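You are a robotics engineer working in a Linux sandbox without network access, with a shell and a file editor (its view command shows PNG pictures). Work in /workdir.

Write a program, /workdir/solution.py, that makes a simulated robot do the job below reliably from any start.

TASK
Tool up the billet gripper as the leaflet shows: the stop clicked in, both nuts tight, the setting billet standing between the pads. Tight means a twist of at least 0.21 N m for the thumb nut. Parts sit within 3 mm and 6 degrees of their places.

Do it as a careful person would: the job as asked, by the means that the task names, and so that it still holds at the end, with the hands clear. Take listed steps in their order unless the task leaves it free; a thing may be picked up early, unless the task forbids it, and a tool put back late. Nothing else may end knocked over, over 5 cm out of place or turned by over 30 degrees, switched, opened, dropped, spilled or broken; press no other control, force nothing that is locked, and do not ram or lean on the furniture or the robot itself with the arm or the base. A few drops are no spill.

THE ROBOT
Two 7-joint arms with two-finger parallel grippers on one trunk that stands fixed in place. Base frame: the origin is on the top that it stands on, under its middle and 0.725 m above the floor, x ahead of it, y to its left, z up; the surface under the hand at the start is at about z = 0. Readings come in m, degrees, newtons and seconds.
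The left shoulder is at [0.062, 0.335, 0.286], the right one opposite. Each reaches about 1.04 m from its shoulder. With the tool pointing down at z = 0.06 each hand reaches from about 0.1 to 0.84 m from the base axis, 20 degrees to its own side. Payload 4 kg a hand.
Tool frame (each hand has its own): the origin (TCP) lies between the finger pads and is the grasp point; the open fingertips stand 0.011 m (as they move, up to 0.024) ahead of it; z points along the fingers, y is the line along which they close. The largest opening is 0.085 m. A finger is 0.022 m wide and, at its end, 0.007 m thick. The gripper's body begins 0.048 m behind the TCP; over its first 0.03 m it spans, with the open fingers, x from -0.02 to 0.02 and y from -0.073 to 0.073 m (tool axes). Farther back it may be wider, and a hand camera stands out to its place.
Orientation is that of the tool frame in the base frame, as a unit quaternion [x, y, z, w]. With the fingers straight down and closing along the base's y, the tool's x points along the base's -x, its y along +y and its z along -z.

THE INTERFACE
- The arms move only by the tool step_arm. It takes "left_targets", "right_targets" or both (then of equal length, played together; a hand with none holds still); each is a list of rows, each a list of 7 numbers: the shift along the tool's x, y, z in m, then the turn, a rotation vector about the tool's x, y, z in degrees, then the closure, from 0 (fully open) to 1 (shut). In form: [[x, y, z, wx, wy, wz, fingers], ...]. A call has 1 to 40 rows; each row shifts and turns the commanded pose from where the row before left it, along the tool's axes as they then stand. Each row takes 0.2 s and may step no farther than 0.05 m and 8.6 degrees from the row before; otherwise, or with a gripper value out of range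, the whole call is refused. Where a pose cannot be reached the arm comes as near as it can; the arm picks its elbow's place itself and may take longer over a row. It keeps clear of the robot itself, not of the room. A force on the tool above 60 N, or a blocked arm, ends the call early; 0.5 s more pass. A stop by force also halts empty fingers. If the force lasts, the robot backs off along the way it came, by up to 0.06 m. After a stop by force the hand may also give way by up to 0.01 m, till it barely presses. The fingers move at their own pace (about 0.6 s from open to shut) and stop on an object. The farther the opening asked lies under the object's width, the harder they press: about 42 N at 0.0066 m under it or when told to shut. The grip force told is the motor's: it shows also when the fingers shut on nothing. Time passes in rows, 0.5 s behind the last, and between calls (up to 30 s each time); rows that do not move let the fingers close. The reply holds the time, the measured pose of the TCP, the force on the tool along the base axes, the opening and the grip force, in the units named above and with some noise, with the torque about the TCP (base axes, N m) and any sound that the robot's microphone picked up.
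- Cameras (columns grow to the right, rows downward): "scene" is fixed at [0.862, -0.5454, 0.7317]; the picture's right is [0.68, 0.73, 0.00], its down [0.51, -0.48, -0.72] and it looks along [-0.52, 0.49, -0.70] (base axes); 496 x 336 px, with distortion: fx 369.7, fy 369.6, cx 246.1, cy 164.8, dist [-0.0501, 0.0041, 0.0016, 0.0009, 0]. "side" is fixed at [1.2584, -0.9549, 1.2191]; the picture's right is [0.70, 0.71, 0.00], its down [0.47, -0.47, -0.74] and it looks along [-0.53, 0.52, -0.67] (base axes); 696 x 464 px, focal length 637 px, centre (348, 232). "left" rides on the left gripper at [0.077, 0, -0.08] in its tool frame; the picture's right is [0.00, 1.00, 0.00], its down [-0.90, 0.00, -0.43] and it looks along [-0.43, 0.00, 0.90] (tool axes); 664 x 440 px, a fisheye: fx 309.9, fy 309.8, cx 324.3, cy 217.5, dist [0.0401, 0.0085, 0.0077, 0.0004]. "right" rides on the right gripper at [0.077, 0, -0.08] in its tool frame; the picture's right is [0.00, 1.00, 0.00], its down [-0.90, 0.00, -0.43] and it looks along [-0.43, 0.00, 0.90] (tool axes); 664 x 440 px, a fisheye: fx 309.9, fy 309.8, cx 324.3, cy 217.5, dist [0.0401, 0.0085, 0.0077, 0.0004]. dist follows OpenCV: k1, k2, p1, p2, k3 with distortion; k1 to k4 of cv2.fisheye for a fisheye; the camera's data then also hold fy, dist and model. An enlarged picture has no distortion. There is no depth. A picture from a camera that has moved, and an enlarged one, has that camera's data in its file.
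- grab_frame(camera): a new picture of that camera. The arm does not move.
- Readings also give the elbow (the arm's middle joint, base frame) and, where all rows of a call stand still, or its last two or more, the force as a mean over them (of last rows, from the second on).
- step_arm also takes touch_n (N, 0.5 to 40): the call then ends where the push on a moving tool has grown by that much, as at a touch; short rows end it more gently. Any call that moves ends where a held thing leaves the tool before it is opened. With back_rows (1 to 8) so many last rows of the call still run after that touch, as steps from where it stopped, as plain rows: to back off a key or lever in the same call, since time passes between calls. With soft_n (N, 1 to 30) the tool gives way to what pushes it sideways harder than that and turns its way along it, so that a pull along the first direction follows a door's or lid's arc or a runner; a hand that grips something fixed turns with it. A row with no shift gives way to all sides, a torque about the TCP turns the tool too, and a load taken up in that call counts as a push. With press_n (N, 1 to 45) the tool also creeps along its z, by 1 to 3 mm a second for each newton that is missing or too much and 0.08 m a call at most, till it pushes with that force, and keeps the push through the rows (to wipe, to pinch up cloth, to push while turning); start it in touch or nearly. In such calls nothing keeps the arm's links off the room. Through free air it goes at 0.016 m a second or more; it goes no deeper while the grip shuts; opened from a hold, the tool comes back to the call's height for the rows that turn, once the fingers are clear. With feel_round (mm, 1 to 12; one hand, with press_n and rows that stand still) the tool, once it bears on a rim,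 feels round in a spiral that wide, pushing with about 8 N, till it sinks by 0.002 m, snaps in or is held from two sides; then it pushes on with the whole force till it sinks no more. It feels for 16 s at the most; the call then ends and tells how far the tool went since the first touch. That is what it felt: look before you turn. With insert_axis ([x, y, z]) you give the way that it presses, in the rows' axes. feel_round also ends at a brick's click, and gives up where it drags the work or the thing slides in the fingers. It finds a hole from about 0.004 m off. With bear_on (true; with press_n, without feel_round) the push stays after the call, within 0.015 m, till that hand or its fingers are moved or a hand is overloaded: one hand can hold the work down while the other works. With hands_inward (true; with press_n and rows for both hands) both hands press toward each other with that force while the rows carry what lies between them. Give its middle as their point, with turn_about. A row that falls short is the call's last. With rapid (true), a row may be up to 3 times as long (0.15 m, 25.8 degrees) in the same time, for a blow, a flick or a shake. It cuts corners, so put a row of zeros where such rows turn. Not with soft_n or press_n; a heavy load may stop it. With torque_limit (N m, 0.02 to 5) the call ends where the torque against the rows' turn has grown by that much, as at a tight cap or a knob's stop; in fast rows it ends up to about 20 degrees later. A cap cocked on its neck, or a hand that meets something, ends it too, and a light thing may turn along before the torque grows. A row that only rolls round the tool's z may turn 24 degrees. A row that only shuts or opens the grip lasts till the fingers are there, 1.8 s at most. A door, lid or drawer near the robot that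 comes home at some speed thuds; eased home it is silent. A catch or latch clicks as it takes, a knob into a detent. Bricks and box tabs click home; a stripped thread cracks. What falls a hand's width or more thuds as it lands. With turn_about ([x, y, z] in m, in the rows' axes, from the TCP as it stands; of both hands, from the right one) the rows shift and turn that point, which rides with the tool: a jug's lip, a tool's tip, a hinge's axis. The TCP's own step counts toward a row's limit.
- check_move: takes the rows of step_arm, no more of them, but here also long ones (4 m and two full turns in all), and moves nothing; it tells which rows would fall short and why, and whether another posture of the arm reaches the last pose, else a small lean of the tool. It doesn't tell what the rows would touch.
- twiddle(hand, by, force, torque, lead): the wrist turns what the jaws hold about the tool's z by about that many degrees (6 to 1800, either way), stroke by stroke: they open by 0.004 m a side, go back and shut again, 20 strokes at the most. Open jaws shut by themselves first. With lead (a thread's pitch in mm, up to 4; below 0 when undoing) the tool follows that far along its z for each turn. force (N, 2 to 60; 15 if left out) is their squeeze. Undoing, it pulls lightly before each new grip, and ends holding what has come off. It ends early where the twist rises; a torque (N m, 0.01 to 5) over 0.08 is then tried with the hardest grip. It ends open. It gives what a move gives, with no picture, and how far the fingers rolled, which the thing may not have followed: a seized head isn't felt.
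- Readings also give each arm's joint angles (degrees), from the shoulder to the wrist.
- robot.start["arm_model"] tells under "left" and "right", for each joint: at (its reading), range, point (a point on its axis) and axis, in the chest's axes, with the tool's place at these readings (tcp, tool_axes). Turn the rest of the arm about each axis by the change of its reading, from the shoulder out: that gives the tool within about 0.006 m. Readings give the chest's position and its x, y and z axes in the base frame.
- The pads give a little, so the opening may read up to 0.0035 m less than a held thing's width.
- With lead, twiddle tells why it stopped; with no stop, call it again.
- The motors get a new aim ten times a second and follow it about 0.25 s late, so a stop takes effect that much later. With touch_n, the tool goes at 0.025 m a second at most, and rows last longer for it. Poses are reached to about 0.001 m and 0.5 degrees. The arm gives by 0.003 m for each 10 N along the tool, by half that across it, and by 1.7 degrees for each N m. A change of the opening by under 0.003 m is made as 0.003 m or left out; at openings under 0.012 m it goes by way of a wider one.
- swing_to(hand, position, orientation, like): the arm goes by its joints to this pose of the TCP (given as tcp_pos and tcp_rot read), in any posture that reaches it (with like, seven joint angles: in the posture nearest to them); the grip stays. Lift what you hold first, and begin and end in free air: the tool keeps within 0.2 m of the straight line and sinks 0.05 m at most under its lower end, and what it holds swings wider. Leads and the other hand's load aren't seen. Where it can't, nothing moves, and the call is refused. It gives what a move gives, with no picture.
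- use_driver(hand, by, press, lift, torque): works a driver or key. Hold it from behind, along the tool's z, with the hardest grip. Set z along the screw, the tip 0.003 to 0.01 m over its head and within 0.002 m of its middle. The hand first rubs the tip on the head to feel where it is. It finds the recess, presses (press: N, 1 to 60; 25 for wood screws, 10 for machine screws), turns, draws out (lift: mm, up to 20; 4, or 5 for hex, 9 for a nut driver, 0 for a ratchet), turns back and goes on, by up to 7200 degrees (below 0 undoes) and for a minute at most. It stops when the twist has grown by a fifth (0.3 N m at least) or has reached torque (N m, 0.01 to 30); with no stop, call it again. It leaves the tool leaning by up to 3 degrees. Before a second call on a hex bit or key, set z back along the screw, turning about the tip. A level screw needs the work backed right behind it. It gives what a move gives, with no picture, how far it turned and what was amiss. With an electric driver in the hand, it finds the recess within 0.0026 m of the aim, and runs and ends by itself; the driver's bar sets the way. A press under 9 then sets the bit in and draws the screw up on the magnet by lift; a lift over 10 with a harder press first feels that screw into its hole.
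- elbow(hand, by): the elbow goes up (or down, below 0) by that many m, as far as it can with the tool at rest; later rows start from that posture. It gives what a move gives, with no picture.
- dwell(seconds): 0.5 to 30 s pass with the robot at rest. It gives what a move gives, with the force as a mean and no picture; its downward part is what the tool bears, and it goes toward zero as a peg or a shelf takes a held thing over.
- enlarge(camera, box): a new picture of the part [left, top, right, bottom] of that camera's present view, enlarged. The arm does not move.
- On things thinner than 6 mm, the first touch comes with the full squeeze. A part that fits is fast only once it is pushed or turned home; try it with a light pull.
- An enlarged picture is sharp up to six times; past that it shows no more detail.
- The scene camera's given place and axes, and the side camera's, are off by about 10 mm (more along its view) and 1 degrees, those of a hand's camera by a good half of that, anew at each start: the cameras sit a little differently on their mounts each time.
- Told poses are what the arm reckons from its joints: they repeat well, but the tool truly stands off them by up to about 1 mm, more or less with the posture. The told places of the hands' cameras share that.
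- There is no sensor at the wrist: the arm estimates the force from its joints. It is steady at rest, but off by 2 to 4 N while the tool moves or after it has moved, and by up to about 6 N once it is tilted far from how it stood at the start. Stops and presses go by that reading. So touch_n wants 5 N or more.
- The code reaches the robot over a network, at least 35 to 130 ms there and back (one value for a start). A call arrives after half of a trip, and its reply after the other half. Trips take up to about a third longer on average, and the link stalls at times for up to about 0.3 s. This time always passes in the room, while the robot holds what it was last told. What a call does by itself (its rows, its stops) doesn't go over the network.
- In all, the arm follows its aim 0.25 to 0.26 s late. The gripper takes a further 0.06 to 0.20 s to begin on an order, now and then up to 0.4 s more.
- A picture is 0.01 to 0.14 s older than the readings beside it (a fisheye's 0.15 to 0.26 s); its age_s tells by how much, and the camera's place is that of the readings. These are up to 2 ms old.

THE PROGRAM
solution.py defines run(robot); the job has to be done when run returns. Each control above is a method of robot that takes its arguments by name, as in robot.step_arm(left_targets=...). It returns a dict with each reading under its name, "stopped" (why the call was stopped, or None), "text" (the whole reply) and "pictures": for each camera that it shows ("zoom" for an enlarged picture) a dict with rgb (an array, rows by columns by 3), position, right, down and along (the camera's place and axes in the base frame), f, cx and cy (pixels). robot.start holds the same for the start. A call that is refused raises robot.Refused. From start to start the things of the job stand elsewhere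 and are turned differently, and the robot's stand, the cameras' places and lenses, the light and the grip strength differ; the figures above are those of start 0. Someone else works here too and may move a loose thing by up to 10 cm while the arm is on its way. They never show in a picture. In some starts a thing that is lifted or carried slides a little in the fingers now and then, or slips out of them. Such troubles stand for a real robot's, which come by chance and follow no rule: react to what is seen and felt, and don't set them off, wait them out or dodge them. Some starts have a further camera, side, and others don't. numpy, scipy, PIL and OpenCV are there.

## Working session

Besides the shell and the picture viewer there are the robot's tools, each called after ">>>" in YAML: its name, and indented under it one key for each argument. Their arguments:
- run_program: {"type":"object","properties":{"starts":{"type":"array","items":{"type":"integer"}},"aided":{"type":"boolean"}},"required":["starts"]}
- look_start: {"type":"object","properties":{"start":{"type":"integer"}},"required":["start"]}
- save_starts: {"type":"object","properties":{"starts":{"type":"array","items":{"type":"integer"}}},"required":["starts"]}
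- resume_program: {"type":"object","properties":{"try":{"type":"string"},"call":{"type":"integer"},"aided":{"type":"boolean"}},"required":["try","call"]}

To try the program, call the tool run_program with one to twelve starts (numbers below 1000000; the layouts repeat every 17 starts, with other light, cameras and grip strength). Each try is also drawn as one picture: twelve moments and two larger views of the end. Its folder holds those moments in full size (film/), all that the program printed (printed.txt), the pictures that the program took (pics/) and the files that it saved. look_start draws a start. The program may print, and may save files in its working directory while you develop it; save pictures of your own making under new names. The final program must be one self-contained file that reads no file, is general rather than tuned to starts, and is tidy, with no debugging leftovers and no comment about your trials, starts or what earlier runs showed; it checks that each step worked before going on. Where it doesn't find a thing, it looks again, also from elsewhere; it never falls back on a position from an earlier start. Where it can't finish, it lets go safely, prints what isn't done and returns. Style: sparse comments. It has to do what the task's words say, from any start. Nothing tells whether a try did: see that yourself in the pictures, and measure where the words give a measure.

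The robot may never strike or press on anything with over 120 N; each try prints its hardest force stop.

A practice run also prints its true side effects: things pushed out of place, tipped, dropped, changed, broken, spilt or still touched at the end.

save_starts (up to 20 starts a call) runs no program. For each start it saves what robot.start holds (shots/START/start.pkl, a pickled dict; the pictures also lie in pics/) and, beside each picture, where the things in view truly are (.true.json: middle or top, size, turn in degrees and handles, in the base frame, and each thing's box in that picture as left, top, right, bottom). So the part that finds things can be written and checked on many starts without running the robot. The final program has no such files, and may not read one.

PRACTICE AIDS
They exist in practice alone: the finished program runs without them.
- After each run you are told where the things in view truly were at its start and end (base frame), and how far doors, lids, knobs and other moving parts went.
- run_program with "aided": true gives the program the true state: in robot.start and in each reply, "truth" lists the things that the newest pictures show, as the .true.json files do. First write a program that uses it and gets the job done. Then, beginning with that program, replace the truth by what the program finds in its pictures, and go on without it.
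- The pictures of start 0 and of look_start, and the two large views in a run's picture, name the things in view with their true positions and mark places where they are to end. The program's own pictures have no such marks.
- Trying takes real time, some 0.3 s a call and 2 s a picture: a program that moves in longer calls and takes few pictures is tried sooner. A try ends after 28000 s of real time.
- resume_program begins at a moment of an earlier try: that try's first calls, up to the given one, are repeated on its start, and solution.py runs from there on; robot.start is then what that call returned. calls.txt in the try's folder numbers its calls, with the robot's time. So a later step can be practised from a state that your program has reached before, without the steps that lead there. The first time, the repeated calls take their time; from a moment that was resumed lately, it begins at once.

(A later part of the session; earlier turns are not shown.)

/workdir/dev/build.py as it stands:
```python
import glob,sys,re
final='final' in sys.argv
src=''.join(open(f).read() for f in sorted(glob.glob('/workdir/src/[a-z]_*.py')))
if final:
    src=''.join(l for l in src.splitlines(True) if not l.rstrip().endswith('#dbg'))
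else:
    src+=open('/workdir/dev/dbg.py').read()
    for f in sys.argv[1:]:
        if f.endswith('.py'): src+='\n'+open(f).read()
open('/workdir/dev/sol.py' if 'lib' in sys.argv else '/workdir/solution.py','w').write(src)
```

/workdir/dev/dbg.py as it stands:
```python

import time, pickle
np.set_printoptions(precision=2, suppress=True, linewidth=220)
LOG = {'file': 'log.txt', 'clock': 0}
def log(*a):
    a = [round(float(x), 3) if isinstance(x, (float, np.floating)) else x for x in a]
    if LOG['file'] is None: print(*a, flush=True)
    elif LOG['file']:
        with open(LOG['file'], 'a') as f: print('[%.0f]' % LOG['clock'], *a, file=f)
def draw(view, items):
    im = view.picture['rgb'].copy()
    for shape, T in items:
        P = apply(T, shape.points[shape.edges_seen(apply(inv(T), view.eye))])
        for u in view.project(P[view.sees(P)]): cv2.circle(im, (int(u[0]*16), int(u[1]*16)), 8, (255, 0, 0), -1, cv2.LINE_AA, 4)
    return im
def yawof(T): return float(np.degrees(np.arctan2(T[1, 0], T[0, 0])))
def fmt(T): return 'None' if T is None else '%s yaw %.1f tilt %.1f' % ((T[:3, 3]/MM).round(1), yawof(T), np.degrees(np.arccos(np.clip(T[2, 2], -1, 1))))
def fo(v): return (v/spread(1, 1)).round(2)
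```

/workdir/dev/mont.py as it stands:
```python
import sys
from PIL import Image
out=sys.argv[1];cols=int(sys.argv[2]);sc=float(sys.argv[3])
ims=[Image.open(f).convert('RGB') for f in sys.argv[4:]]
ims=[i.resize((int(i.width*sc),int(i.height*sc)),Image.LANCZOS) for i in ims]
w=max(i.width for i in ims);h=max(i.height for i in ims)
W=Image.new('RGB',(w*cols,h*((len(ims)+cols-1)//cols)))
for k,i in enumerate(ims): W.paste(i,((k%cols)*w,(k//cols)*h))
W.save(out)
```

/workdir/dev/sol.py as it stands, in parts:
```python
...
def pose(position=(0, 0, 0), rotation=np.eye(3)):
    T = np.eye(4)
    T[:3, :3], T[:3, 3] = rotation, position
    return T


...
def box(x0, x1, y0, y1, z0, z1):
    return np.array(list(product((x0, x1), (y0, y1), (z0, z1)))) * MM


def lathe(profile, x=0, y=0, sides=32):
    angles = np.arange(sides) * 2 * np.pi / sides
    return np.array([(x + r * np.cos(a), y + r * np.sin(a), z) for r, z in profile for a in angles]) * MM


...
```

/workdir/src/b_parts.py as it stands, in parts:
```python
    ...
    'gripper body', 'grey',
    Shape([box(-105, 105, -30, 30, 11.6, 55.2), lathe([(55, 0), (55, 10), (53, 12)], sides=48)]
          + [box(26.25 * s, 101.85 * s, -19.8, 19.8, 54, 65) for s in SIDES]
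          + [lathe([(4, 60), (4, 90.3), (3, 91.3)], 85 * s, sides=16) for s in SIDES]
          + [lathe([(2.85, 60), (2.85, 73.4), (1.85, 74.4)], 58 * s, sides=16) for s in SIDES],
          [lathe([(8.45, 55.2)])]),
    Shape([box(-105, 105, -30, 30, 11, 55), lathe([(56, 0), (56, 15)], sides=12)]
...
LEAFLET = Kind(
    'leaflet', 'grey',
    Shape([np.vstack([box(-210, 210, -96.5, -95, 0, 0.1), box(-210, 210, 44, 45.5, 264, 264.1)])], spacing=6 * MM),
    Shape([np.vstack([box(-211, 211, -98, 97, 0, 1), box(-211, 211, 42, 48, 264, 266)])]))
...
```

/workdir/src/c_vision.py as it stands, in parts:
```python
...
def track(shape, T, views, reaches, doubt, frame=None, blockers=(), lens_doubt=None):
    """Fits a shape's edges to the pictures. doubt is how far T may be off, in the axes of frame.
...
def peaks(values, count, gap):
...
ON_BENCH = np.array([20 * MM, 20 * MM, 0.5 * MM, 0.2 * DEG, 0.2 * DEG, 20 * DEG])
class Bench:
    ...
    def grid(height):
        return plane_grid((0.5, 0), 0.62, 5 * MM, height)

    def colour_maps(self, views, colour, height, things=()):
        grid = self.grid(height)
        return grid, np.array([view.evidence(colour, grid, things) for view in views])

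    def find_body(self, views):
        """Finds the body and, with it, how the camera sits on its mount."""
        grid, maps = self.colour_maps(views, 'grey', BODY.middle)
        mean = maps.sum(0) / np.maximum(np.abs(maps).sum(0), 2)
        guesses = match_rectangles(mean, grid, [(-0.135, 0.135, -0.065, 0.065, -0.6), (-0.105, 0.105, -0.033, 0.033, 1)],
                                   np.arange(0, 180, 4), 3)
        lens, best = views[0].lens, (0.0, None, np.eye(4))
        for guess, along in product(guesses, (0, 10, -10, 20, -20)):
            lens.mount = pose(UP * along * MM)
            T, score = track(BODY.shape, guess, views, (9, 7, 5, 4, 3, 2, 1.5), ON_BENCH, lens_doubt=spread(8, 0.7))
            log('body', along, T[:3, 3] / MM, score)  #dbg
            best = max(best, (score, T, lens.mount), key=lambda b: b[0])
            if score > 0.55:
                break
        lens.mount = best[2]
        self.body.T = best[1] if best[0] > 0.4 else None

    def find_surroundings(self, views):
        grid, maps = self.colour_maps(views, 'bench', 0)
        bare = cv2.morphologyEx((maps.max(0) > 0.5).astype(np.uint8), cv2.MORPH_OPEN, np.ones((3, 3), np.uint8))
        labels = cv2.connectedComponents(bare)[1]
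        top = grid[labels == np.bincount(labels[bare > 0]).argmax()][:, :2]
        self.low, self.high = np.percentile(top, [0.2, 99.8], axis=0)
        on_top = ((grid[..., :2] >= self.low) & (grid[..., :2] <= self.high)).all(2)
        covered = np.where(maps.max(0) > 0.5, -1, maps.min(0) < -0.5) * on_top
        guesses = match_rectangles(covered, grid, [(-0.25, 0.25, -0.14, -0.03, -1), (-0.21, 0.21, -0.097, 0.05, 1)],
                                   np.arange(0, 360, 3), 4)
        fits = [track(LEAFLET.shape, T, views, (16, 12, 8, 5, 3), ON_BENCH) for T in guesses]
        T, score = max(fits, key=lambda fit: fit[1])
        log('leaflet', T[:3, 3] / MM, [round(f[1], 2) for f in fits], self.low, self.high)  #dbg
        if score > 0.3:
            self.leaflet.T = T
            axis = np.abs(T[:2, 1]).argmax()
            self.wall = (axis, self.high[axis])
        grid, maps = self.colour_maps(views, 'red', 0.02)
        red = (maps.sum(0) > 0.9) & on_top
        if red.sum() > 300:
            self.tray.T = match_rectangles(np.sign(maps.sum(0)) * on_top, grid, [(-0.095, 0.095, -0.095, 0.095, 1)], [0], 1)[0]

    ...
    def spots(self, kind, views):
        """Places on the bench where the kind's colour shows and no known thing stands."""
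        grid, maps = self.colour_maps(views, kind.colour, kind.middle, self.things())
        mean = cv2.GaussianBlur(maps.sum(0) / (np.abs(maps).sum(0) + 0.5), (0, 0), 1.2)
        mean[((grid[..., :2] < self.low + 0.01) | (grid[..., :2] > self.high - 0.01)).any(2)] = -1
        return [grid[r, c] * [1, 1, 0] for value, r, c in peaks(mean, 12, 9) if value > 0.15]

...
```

```bash
cd /workdir && python - <<'E'
import re
s=open('src/b_parts.py').read()
s=s.replace("box(-105, 105, -30, 30, 11.6, 55.2), lathe([(55, 0), (55, 10), (53, 12)], sides=48)","box(-105, 105, -30, 30, 11.2, 55.05), lathe([(55, 0), (55, 10.4)], sides=48)")
s=s.replace("-19.8, 19.8, 54, 65) for","-19.8, 19.8, 54, 64.9) for").replace("(4, 90.3), (3, 91.3)","(4, 90.1), (3, 91.1)").replace("(2.85, 73.4), (1.85, 74.4)","(2.85, 73.2), (1.85, 74.2)").replace("(8.45, 55.2)","(8.45, 55.05)")
open('src/b_parts.py','w').write(s)
s=open('src/c_vision.py').read()
s=s.replace("""        mean[((grid[..., :2] < self.low + 0.01) | (grid[..., :2] > self.high - 0.01)).any(2)] = -1
        return [grid[r, c] * [1, 1, 0] for value, r, c in peaks(mean, 12, 9) if value > 0.15]""",
"""        standing_out = (mean - cv2.GaussianBlur(mean, (0, 0), 8)) * (mean > 0) * self.on_top(grid)
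        return [grid[r, c] * [1, 1, 0] for value, r, c in peaks(standing_out, 10, 8) if value > 0.5]""")
s=s.replace("""        on_top = ((grid[..., :2] >= self.low) & (grid[..., :2] <= self.high)).all(2)
""","""        on_top = self.on_top(grid)
""")
s=s.replace("""    def colour_maps(self""","""    def on_top(self, points, margin=0.0):
        return ((points[..., :2] >= self.low + margin) & (points[..., :2] <= self.high - margin)).all(-1)

    def colour_maps(self""")
s=s.replace("""        fits = [track(LEAFLET.shape, T, views, (16, 12, 8, 5, 3), ON_BENCH) for T in guesses]""",
"""        fits = [track(LEAFLET.shape, T @ pose((x, 0, 0)), views, (16, 12, 8, 5, 3), ON_BENCH)
                for T in guesses for x in (-0.03, 0, 0.03)]""")
s=s.replace("if score > 0.55:\n                break","if score > 0.65:\n                break")
open('src/c_vision.py','w').write(s)
E
python dev/build.py lib && python dev/tsurvey.py 17 19 21 22 29 33 | cut -c1-330
```

```text
body 0 [401.64 -66.41   0.05] 0.306
body 10 [402.91 -67.05   0.02] 0.37
body -10 [400.41 -66.58  -0.01] 0.206
body 20 [400.2  -67.75  -0.04] 0.764
17 mount [-1.69  5.83 16.37 -0.16 -0.73  0.41] [400.2 -67.8  -0. ] yaw -0.0 tilt 0.1 0.9982645511627197
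leaflet [502.02 250.69   1.34] [0.54, 0.96, 0.44, 0.33, 0.37, 0.96, 0.7, 0.47, 0.52, 0.25, 0.35, 0.3] [-0.12 -0.38] [1.12 0.44]
[502.  250.7   1.3] yaw -16.4 tilt 0.6 [950. -35.   0.] yaw 0.0 tilt 0.0 2.2555525302886963
gripper finger [([0.32, -0.137], 0.85), ([0.626, -0.021], 0.84), ([0.626, -0.021], 0.84), ([0.32, -0.137], 0.83)]
jaw pad [([0.267, -0.043], 0.83), ([0.536, -0.056], 0.86)]
setting billet [([0.116, -0.154], 0.07), ([0.249, -0.162], 0.08), ([0.46, -0.11], 0.06), ([0.737, -0.153], 0.49), ([1.008, 0.179], 0.37), ([-0.065, -0.393], 0.34), ([-0.084, -0.393], 0.3), ([0.671, -0.393], 0.18), ([0.989, -0.393], 0.31), ([0.722, -0.393], 0.21)]
end stop [([0.244, -0.155], 0.3), ([0.117, -0.154], 0.86), ([0.493, -0.139], 0.36), ([1.009, 0.18], 0.25), ([-0.109, -0.385], 0.14), ([-0.064, -0.391], 0.19), ([0.182, -0.392], 0.16), ([0.684, -0.403], 0.06), ([0.267, -0.397], 0.16)]
thumb nut [([0.244, -0.157], 0.83), ([0.492, -0.14], 0.8), ([1.011, 0.174], 0.29), ([-0.107, -0.387], 0.21), ([0.188, -0.407], 0.17), ([-0.077, -0.406], 0.1), ([0.272, -0.404], 0.1), ([0.267, 0.469], 0.07), ([0.14, -0.409], 0.15)]
9.999878644943237
ERR ['0.1/-0', '0.4/0', '0.5/0', '0.3/-1', '1.6/14', '0.3/0', '0.3/0', '0.2/0', '1.7/-0']
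body 0 [232.64  50.76  -0.03] 0.747
19 mount [ 3.3   2.82 -5.96 -0.19  0.23  0.12] [232.6  50.8  -0. ] yaw 90.0 tilt 0.1 0.5353775024414062
leaflet [548.33  81.31   2.19] [0.32, 0.72, 0.57, 0.31, 0.34, 0.52, 0.72, 0.2, 0.21, 0.52, 0.32, 0.36] [-0.08 -0.61] [0.74 0.62]
[548.3  81.3   2.2] yaw -69.3 tilt 1.0 [ 265. -480.    0.] yaw 0.0 tilt 0.0 1.7760074138641357
gripper finger [([0.248, -0.1], 0.85), ([0.367, -0.208], 0.81), ([0.248, -0.1], 0.85), ([0.367, -0.208], 0.81)]
jaw pad [([0.12, -0.038], 0.91), ([0.085, 0.115], 0.72)]
setting billet [([0.162, -0.154], 0.08), ([0.26, 0.219], 0.09), ([0.353, 0.274], 0.05), ([0.215, -0.23], 0.69), ([0.012, 0.663], 0.16), ([0.481, -0.553], 0.42), ([-0.079, 0.66], 0.27), ([-0.052, 0.662], 0.09), ([-0.093, -0.274], 0.15)]
end stop [([0.16, -0.151], 0.37), ([0.262, 0.231], 0.34), ([0.343, 0.274], 0.8), ([0.481, -0.542], 0.34), ([0.623, -0.537], 0.23), ([-0.085, 0.649], 0.08), ([-0.081, -0.208], 0.19), ([0.504, -0.544], 0.28), ([-0.08, -0.278], 0.14), ([-0.08, 0.112], 0.12)]
thumb nut [([0.158, -0.151], 0.8), ([0.263, 0.232], 0.78), ([0.477, -0.553], 0.32), ([0.611, -0.558], 0.16), ([-0.088, -0.251], 0.13), ([0.507, -0.557], 0.25), ([-0.088, 0.114], 0.13), ([-0.087, -0.297], 0.11), ([-0.083, 0.651], 0.14)]
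8.97365951538086
ERR ['0.6/-0', '1.0/0', '1.2/1', '0.9/-1', '0.6/-2', '1.7/0', '1.7/0', '0.7/0', '3.3/-0']
body 0 [183.04  -0.4   -0.01] 0.498
body 10 [182.58   1.25  -0.01] 0.763
21 mount [4.57 3.48 9.29 0.03 0.58 0.57] [182.6   1.2  -0. ] yaw 90.0 tilt 0.2 0.6731784343719482
leaflet [478.83 -54.37   0.57] [0.26, 0.29, 0.26, 0.56, 0.52, 0.48, 0.29, 0.24, 0.26, 0.47, 0.47, 0.46] [-0.12 -0.62] [0.7  0.61]
[478.8 -54.4   0.6] yaw -96.9 tilt 0.1 [ 220. -530.    0.] yaw 0.0 tilt 0.0 1.9496569633483887
gripper finger [([0.283, -0.148], 0.86), ([0.283, -0.148], 0.87), ([0.215, 0.169], 0.82), ([0.215, 0.169], 0.82)]
jaw pad [([0.09, -0.13], 0.81), ([0.093, 0.075], 0.84)]
setting billet [([0.238, 0.255], 0.04), ([0.215, -0.194], 0.09), ([-0.006, 0.205], 0.02), ([0.266, -0.328], 0.87), ([0.266, -0.328], 0.87), ([-0.151, -0.138], 0.1), ([-0.145, -0.19], 0.14), ([-0.144, -0.226], 0.1), ([-0.146, -0.095], 0.13), ([-0.141, -0.22], 0.15)]
end stop [([0.211, -0.193], 0.31), ([0.242, 0.275], 0.85), ([0.004, 0.2], 0.37), ([-0.151, -0.255], 0.09), ([-0.134, -0.283], 0.06), ([-0.15, -0.218], 0.18), ([-0.155, -0.171], 0.11), ([-0.146, -0.121], 0.18), ([-0.144, 0.15], 0.13), ([-0.126, -0.347], 0.12)]
thumb nut [([0.211, -0.196], 0.84), ([0.004, 0.199], 0.79), ([-0.134, -0.342], 0.18), ([-0.148, 0.152], 0.17), ([-0.135, -0.274], 0.16), ([-0.149, 0.126], 0.09), ([-0.152, -0.237], 0.13), ([-0.145, 0.206], 0.12), ([-0.155, -0.172], 0.08), ([-0.149, -0.133], 0.16)]
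9.311277389526367
ERR ['1.6/-0', '1.5/-1', '0.9/0', '1.1/0', '0.1/3', '2.3/-0', '1.4/-0', '1.7/-0', '2.6/0']
body 0 [501.1  -67.61   0.04] 0.698
22 mount [-3.66 -1.56  7.5  -0.33 -0.82  0.38] [501.1 -67.6   0. ] yaw 0.0 tilt 0.1 0.5270404815673828
leaflet [483.24 134.75   1.55] [0.74, 0.74, 0.42, 0.58, 0.43, 0.45, 0.36, 0.4, 0.75, 0.15, 0.18, 0.16] [-0.1  -0.38] [1.12 0.44]
[483.2 134.8   1.6] yaw 5.6 tilt 1.1 [1035.  -35.    0.] yaw 0.0 tilt 0.0 1.7780840396881104
gripper finger [([0.251, -0.192], 0.8), ([0.251, -0.192], 0.77), ([0.826, -0.004], 0.77), ([0.826, -0.004], 0.74), ([0.826, -0.004], 0.74)]
jaw pad [([0.534, -0.189], 0.59), ([0.638, -0.054], 0.73)]
setting billet [([0.173, -0.071], 0.04), ([0.599, -0.095], 0.05), ([0.406, -0.072], 0.14), ([0.745, -0.158], 0.63), ([1.108, 0.18], 0.19), ([1.111, 0.287], 0.33), ([1.121, 0.422], 0.21), ([0.813, 0.451], 0.19), ([-0.112, -0.285], 0.24), ([-0.114, 0.137], 0.1)]
end stop [([0.179, -0.069], 0.73), ([0.633, -0.123], 0.32), ([0.377, -0.072], 0.32), ([1.131, 0.449], 0.31), ([1.106, 0.168], 0.23), ([0.811, 0.453], 0.12), ([1.086, 0.284], 0.32), ([-0.116, 0.131], 0.13), ([-0.101, -0.281], 0.13), ([-0.118, -0.259], 0.18)]
thumb nut [([0.635, -0.124], 0.68), ([0.378, -0.071], 0.68), ([-0.125, 0.121], 0.13), ([-0.126, -0.29], 0.11), ([1.102, 0.177], 0.39), ([-0.125, -0.26], 0.22), ([0.823, 0.444], 0.17), ([1.147, 0.447], 0.29), ([-0.126, -0.118], 0.1), ([-0.124, 0.186], 0.07)]
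9.628841638565063
ERR ['1.1/1', '0.8/-0', '0.8/-1', '1.1/-1', '1.7/5', '0.5/0', '1.1/-0', '0.5/0', '2.5/-0']
body 0 [232.04  99.42   0.02] 0.746
29 mount [ 4.84 -0.82  3.58  0.13 -0.57  0.25] [232.   99.4   0. ] yaw 90.0 tilt 0.2 0.5300436019897461
leaflet [563.22  49.31   2.09] [0.37, 0.72, 0.6, 0.36, 0.37, 0.52, 0.72, 0.39, 0.3, 0.51, 0.33, 0.28] [-0.08 -0.62] [0.74 0.62]
[563.2  49.3   2.1] yaw -78.3 tilt 1.0 [ 265. -460.    0.] yaw 0.0 tilt 0.0 1.7521963119506836
gripper finger [([0.339, -0.073], 0.75), ([0.339, -0.073], 0.76), ([0.307, 0.287], 0.75), ([0.307, 0.287], 0.75)]
jaw pad [([0.178, -0.034], 0.66), ([0.279, 0.221], 0.74)]
setting billet [([0.229, 0.304], 0.02), ([0.202, -0.172], 0.1), ([0.075, 0.262], 0.07), ([0.076, -0.075], 0.66), ([0.509, -0.507], 0.3), ([0.615, -0.508], 0.23), ([-0.085, 0.662], 0.19), ([-0.095, -0.215], 0.18), ([-0.094, -0.251], 0.15)]
end stop [([0.199, -0.169], 0.32), ([0.231, 0.333], 0.82), ([0.076, 0.234], 0.34), ([0.505, -0.513], 0.32), ([0.609, -0.511], 0.22), ([-0.081, 0.644], 0.12), ([-0.103, -0.206], 0.06)]
thumb nut [([0.198, -0.171], 0.75), ([0.077, 0.236], 0.76), ([0.507, -0.519], 0.24), ([0.611, -0.522], 0.14), ([0.474, -0.561], 0.14), ([-0.089, -0.254], 0.12), ([-0.089, 0.113], 0.15)]
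8.586197137832642
ERR ['0.2/0', '0.8/-0', '0.6/-2', '0.6/-0', '1.1/1', '0.4/-0', '0.3/0', '0.5/-0', '1.1/-0']
body 0 [498.63 -66.39   0.04] 0.534
body 10 [499.09 -66.48   0.01] 0.68
33 mount [ 8.51 -1.67 10.85  0.04  0.11 -0.04] [499.1 -66.5   0. ] yaw -179.9 tilt 0.2 0.7029554843902588
leaflet [489.56 268.69   1.32] [0.38, 0.95, 0.37, 0.95, 0.39, 0.41, 0.28, 0.36, 0.95, 0.21, 0.2, 0.17] [-0.1  -0.38] [1.12 0.44]
[489.6 268.7   1.3] yaw -10.2 tilt 0.7 [1030.  -30.    0.] yaw 0.0 tilt 0.0 2.013695478439331
gripper finger [([0.472, 0.05], 0.69), ([0.556, 0.06], 0.81), ([0.472, 0.05], 0.68), ([0.556, 0.06], 0.76)]
jaw pad [([0.361, 0.007], 0.68), ([0.649, 0.004], 0.76)]
setting billet [([0.267, -0.214], 0.06), ([0.63, -0.197], 0.07), ([0.387, -0.065], 0.11), ([0.723, 0.031], 0.7), ([1.094, 0.183], 0.2), ([-0.12, -0.219], 0.11), ([1.044, 0.269], 0.2), ([-0.117, 0.138], 0.13), ([-0.116, -0.092], 0.22)]
end stop [([0.625, -0.197], 0.27), ([0.272, -0.214], 0.84), ([0.352, -0.066], 0.35), ([-0.121, -0.223], 0.12), ([-0.127, -0.112], 0.13), ([-0.119, 0.148], 0.09), ([1.104, 0.182], 0.23), ([-0.139, -0.099], 0.09), ([-0.122, -0.223], 0.12), ([-0.12, 0.187], 0.08)]
thumb nut [([0.627, -0.199], 0.72), ([0.353, -0.066], 0.71), ([-0.127, 0.155], 0.12), ([-0.128, 0.211], 0.13), ([-0.129, -0.101], 0.09), ([-0.127, 0.169], 0.12), ([-0.126, -0.303], 0.03), ([-0.127, 0.27], 0.16), ([-0.128, -0.224], 0.1), ([-0.129, -0.101], 0.09)]
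9.60514211654663
ERR ['1.1/0', '1.8/-0', '1.7/1', '2.2/0', '1.6/5', '1.1/-0', '1.1/0', '1.7/-0', '3.4/-0']
```

View /workdir/pics/m.png

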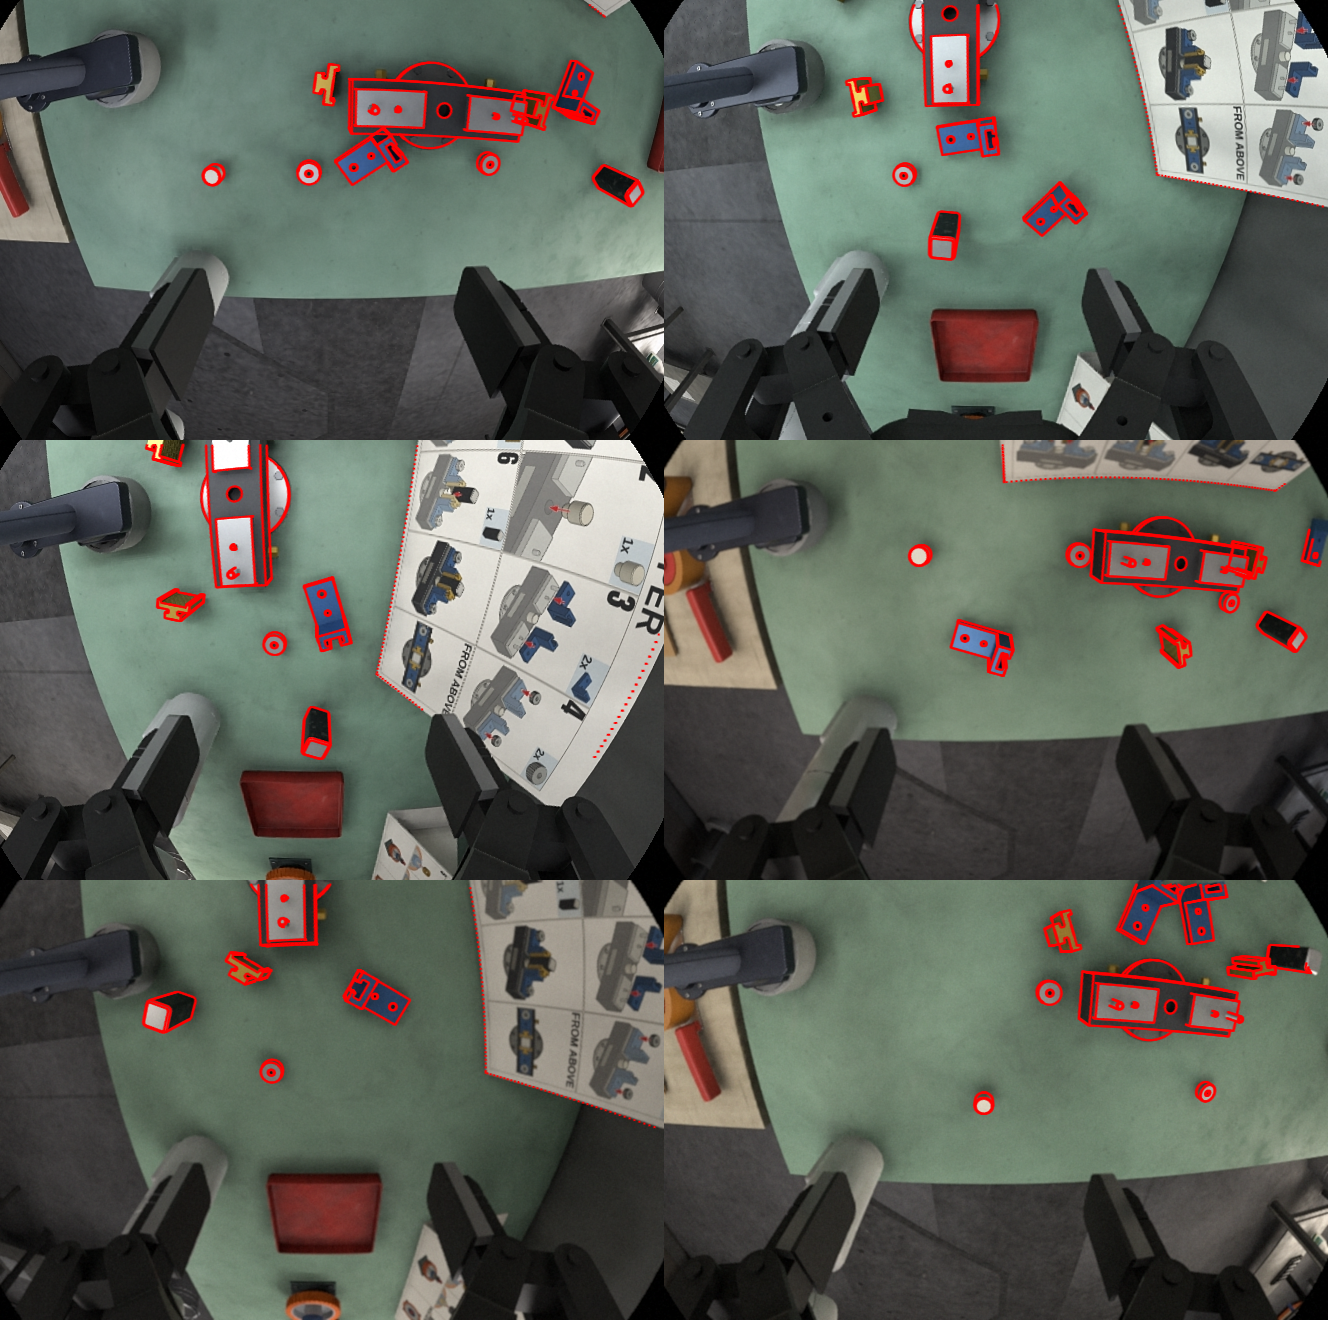

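```bash
cd /workdir && cat runs/005_start1/calls.txt | head -60; grep -n "heard\|check" -r runs/00[3-6]*/printed.txt | cut -c1-400 | head; sed -n '/^def run/,$p' runs/005_start1/solution.py; cat runs/005_start1/pics/*zoom*.json | head -c 900
```

```text
1 2.3 s swing_to
2 7.9 s swing_to
3 9.3 s step_arm
4 10.3 s dwell
5 10.4 s enlarge
6 16.6 s step_arm
7 17.4 s step_arm
8 18.4 s step_arm
9 20.1 s step_arm
10 26.4 s swing_to
11 27.7 s step_arm
12 28.8 s dwell
13 28.9 s enlarge
14 30.1 s step_arm
15 30.9 s step_arm
16 31.6 s step_arm
17 32.4 s step_arm
18 34.5 s step_arm
19 37.1 s step_arm
20 38.1 s dwell
21 39.6 s step_arm
22 41.1 s step_arm
23 42.2 s dwell
24 42.3 s enlarge
25 46.6 s swing_to
26 48.0 s step_arm
27 49.0 s dwell
28 49.1 s enlarge
29 51.7 s step_arm
30 52.5 s step_arm
31 54.2 s step_arm
32 56.0 s step_arm
33 58.1 s swing_to
34 59.5 s step_arm
35 60.6 s dwell
36 60.7 s enlarge
37 61.9 s step_arm
38 62.6 s step_arm
39 63.4 s step_arm
40 64.2 s step_arm
41 66.0 s step_arm
42 67.8 s step_arm
43 69.5 s step_arm
44 70.7 s step_arm
45 72.3 s step_arm
46 73.4 s dwell
47 73.5 s enlarge
48 75.2 s swing_to
49 76.5 s step_arm
50 77.7 s dwell
51 77.7 s enlarge
52 80.3 s step_arm
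53 81.1 s step_arm
54 82.6 s step_arm
55 84.4 s step_arm
56 85.7 s swing_to
57 87.0 s step_arm
58 88.1 s dwell
59 88.2 s enlarge
60 89.4 s step_arm
runs/005_start1/printed.txt:12:press 37.1 p [ 0.54  1.01 -6.43] F [-7.0, -0.6, 29.7] M [0.11, -0.2, 0.1] w 0.0236 27.6 q7 50.7 | None ['heard: snap']
def run(robot):
    a=Arm(robot,'right');l=Arm(robot,'left')
    swing(l,[0.45,0.29,0.42],down(30),-5)
    def over(p,yaw):
        R=down(yaw);swing(a,[*p[:2],.2],R);rel(a,p+[0,0,.02]-a.p,4);pic(a);rel(a,p+[0,0,.003]-a.p,3);settle(a,p+[0,0,.003],R)
    def leave(w):
        show('rel',a,rel(a,[0,0,0],g=1-(w+.012)/.085));rel(a,[0,0,.2-a.p[2]],5);pic(a)
    pick(a,[.2193,-.179],.015,.024,270)
    p=B+[0,0,.055+.015+tip(.024)];over(p,270)
    show('touch',a,rel(a,[0,0,-.016],10,touch_n=6),p)
    show('press',a,rel(a,[0,0,0],10,press_n=30),p);show('dw',a,robot.dwell(seconds=.5),p)
    leave(.024)
    pick(a,np.array([.63954,-.27935])+.025*np.array([np.cos(np.radians(167.18)),np.sin(np.radians(167.18))]),.022,.038,167.18)
    p=B+[.0375,0,.0913+.022+tip(.038)];over(p,180)
    for i in range(3): show('touch',a,rel(a,[0,0,-.012],6,touch_n=6),p)
    leave(.038)
    pick(a,[.5598,-.1277],.006,.029,180)
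    p=B+[.085,0,.0913+.006+tip(.029)];over(p,180)
    show('touch',a,rel(a,[0,0,-.012],12,touch_n=6),p)
    show('press',a,rel(a,[0,0,0],5,press_n=6),p);pic(a)
    show('turn',a,rel(a,[0,0,0],6,(0,0,90),press_n=6,torque_limit=.15),p)
    for i in range(2):
        show('tw',a,robot.twiddle(hand='right',by=720,lead=1.25,torque=.3),p);pic(a)
{"position": [0.2196, -0.1013, 0.17], "right": [1.0, 0.0012, -0.0034], "down": [0.0026, -0.9021, 0.4315], "along": [-0.0026, -0.4315, -0.9021], "f": 463.6, "cx": 330.2, "cy": 382.8, "age_s": 0.153}{"position": [0.3982, 0.008, 0.1945], "right": [1.0, 0.0024, 0.0007], "down": [0.0018, -0.9017, 0.4324], "along": [0.0017, -0.4324, -0.9017], "f": 463.6, "cx": 330.2, "cy": 382.8, "age_s": 0.157}{"position": [0.3999, 0.0086, 0.2653], "right": [1.0, 0.0018, -0.0063], "down": [0.0044, -0.8991, 0.4377], "along": [-0.0049, -0.4378, -0.8991], "f": 463.6, "cx": 330.2, "cy": 382.8, "age_s": 0.169}{"position": [0.6905, -0.291, 0.1758], "right": [-0.2178, -0.976, -0.0018], "down": [-0.8803, 0.1957, 0.4322], "along": [-0.4213, 0.0957, -0.9018], "f": 463.6, "cx": 330.2, "cy": 382.8, "age_s": 0.166}{"position": [0.5137, -0.0701, 0.2359], "right": [-0.0027, -1.0, -0.004], "down": [-0.9019, 0.0007, 0.432], "
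```

```bash
cd /workdir && ls runs/005_start1/pics/*.png; python dev/mont.py pics/m.png 3 0.6 $(ls runs/005_start1/pics/*zoom*.png | head -9)
```

```text
runs/005_start1/pics/000_left.png
runs/005_start1/pics/000_right.png
runs/005_start1/pics/000_scene.png
runs/005_start1/pics/000_side.png
runs/005_start1/pics/006_zoom.png
runs/005_start1/pics/016_zoom.png
runs/005_start1/pics/030_zoom.png
runs/005_start1/pics/035_zoom.png
runs/005_start1/pics/045_zoom.png
runs/005_start1/pics/058_zoom.png
runs/005_start1/pics/063_zoom.png
runs/005_start1/pics/072_zoom.png
runs/005_start1/pics/082_zoom.png
runs/005_start1/pics/087_zoom.png
runs/005_start1/pics/091_zoom.png
```

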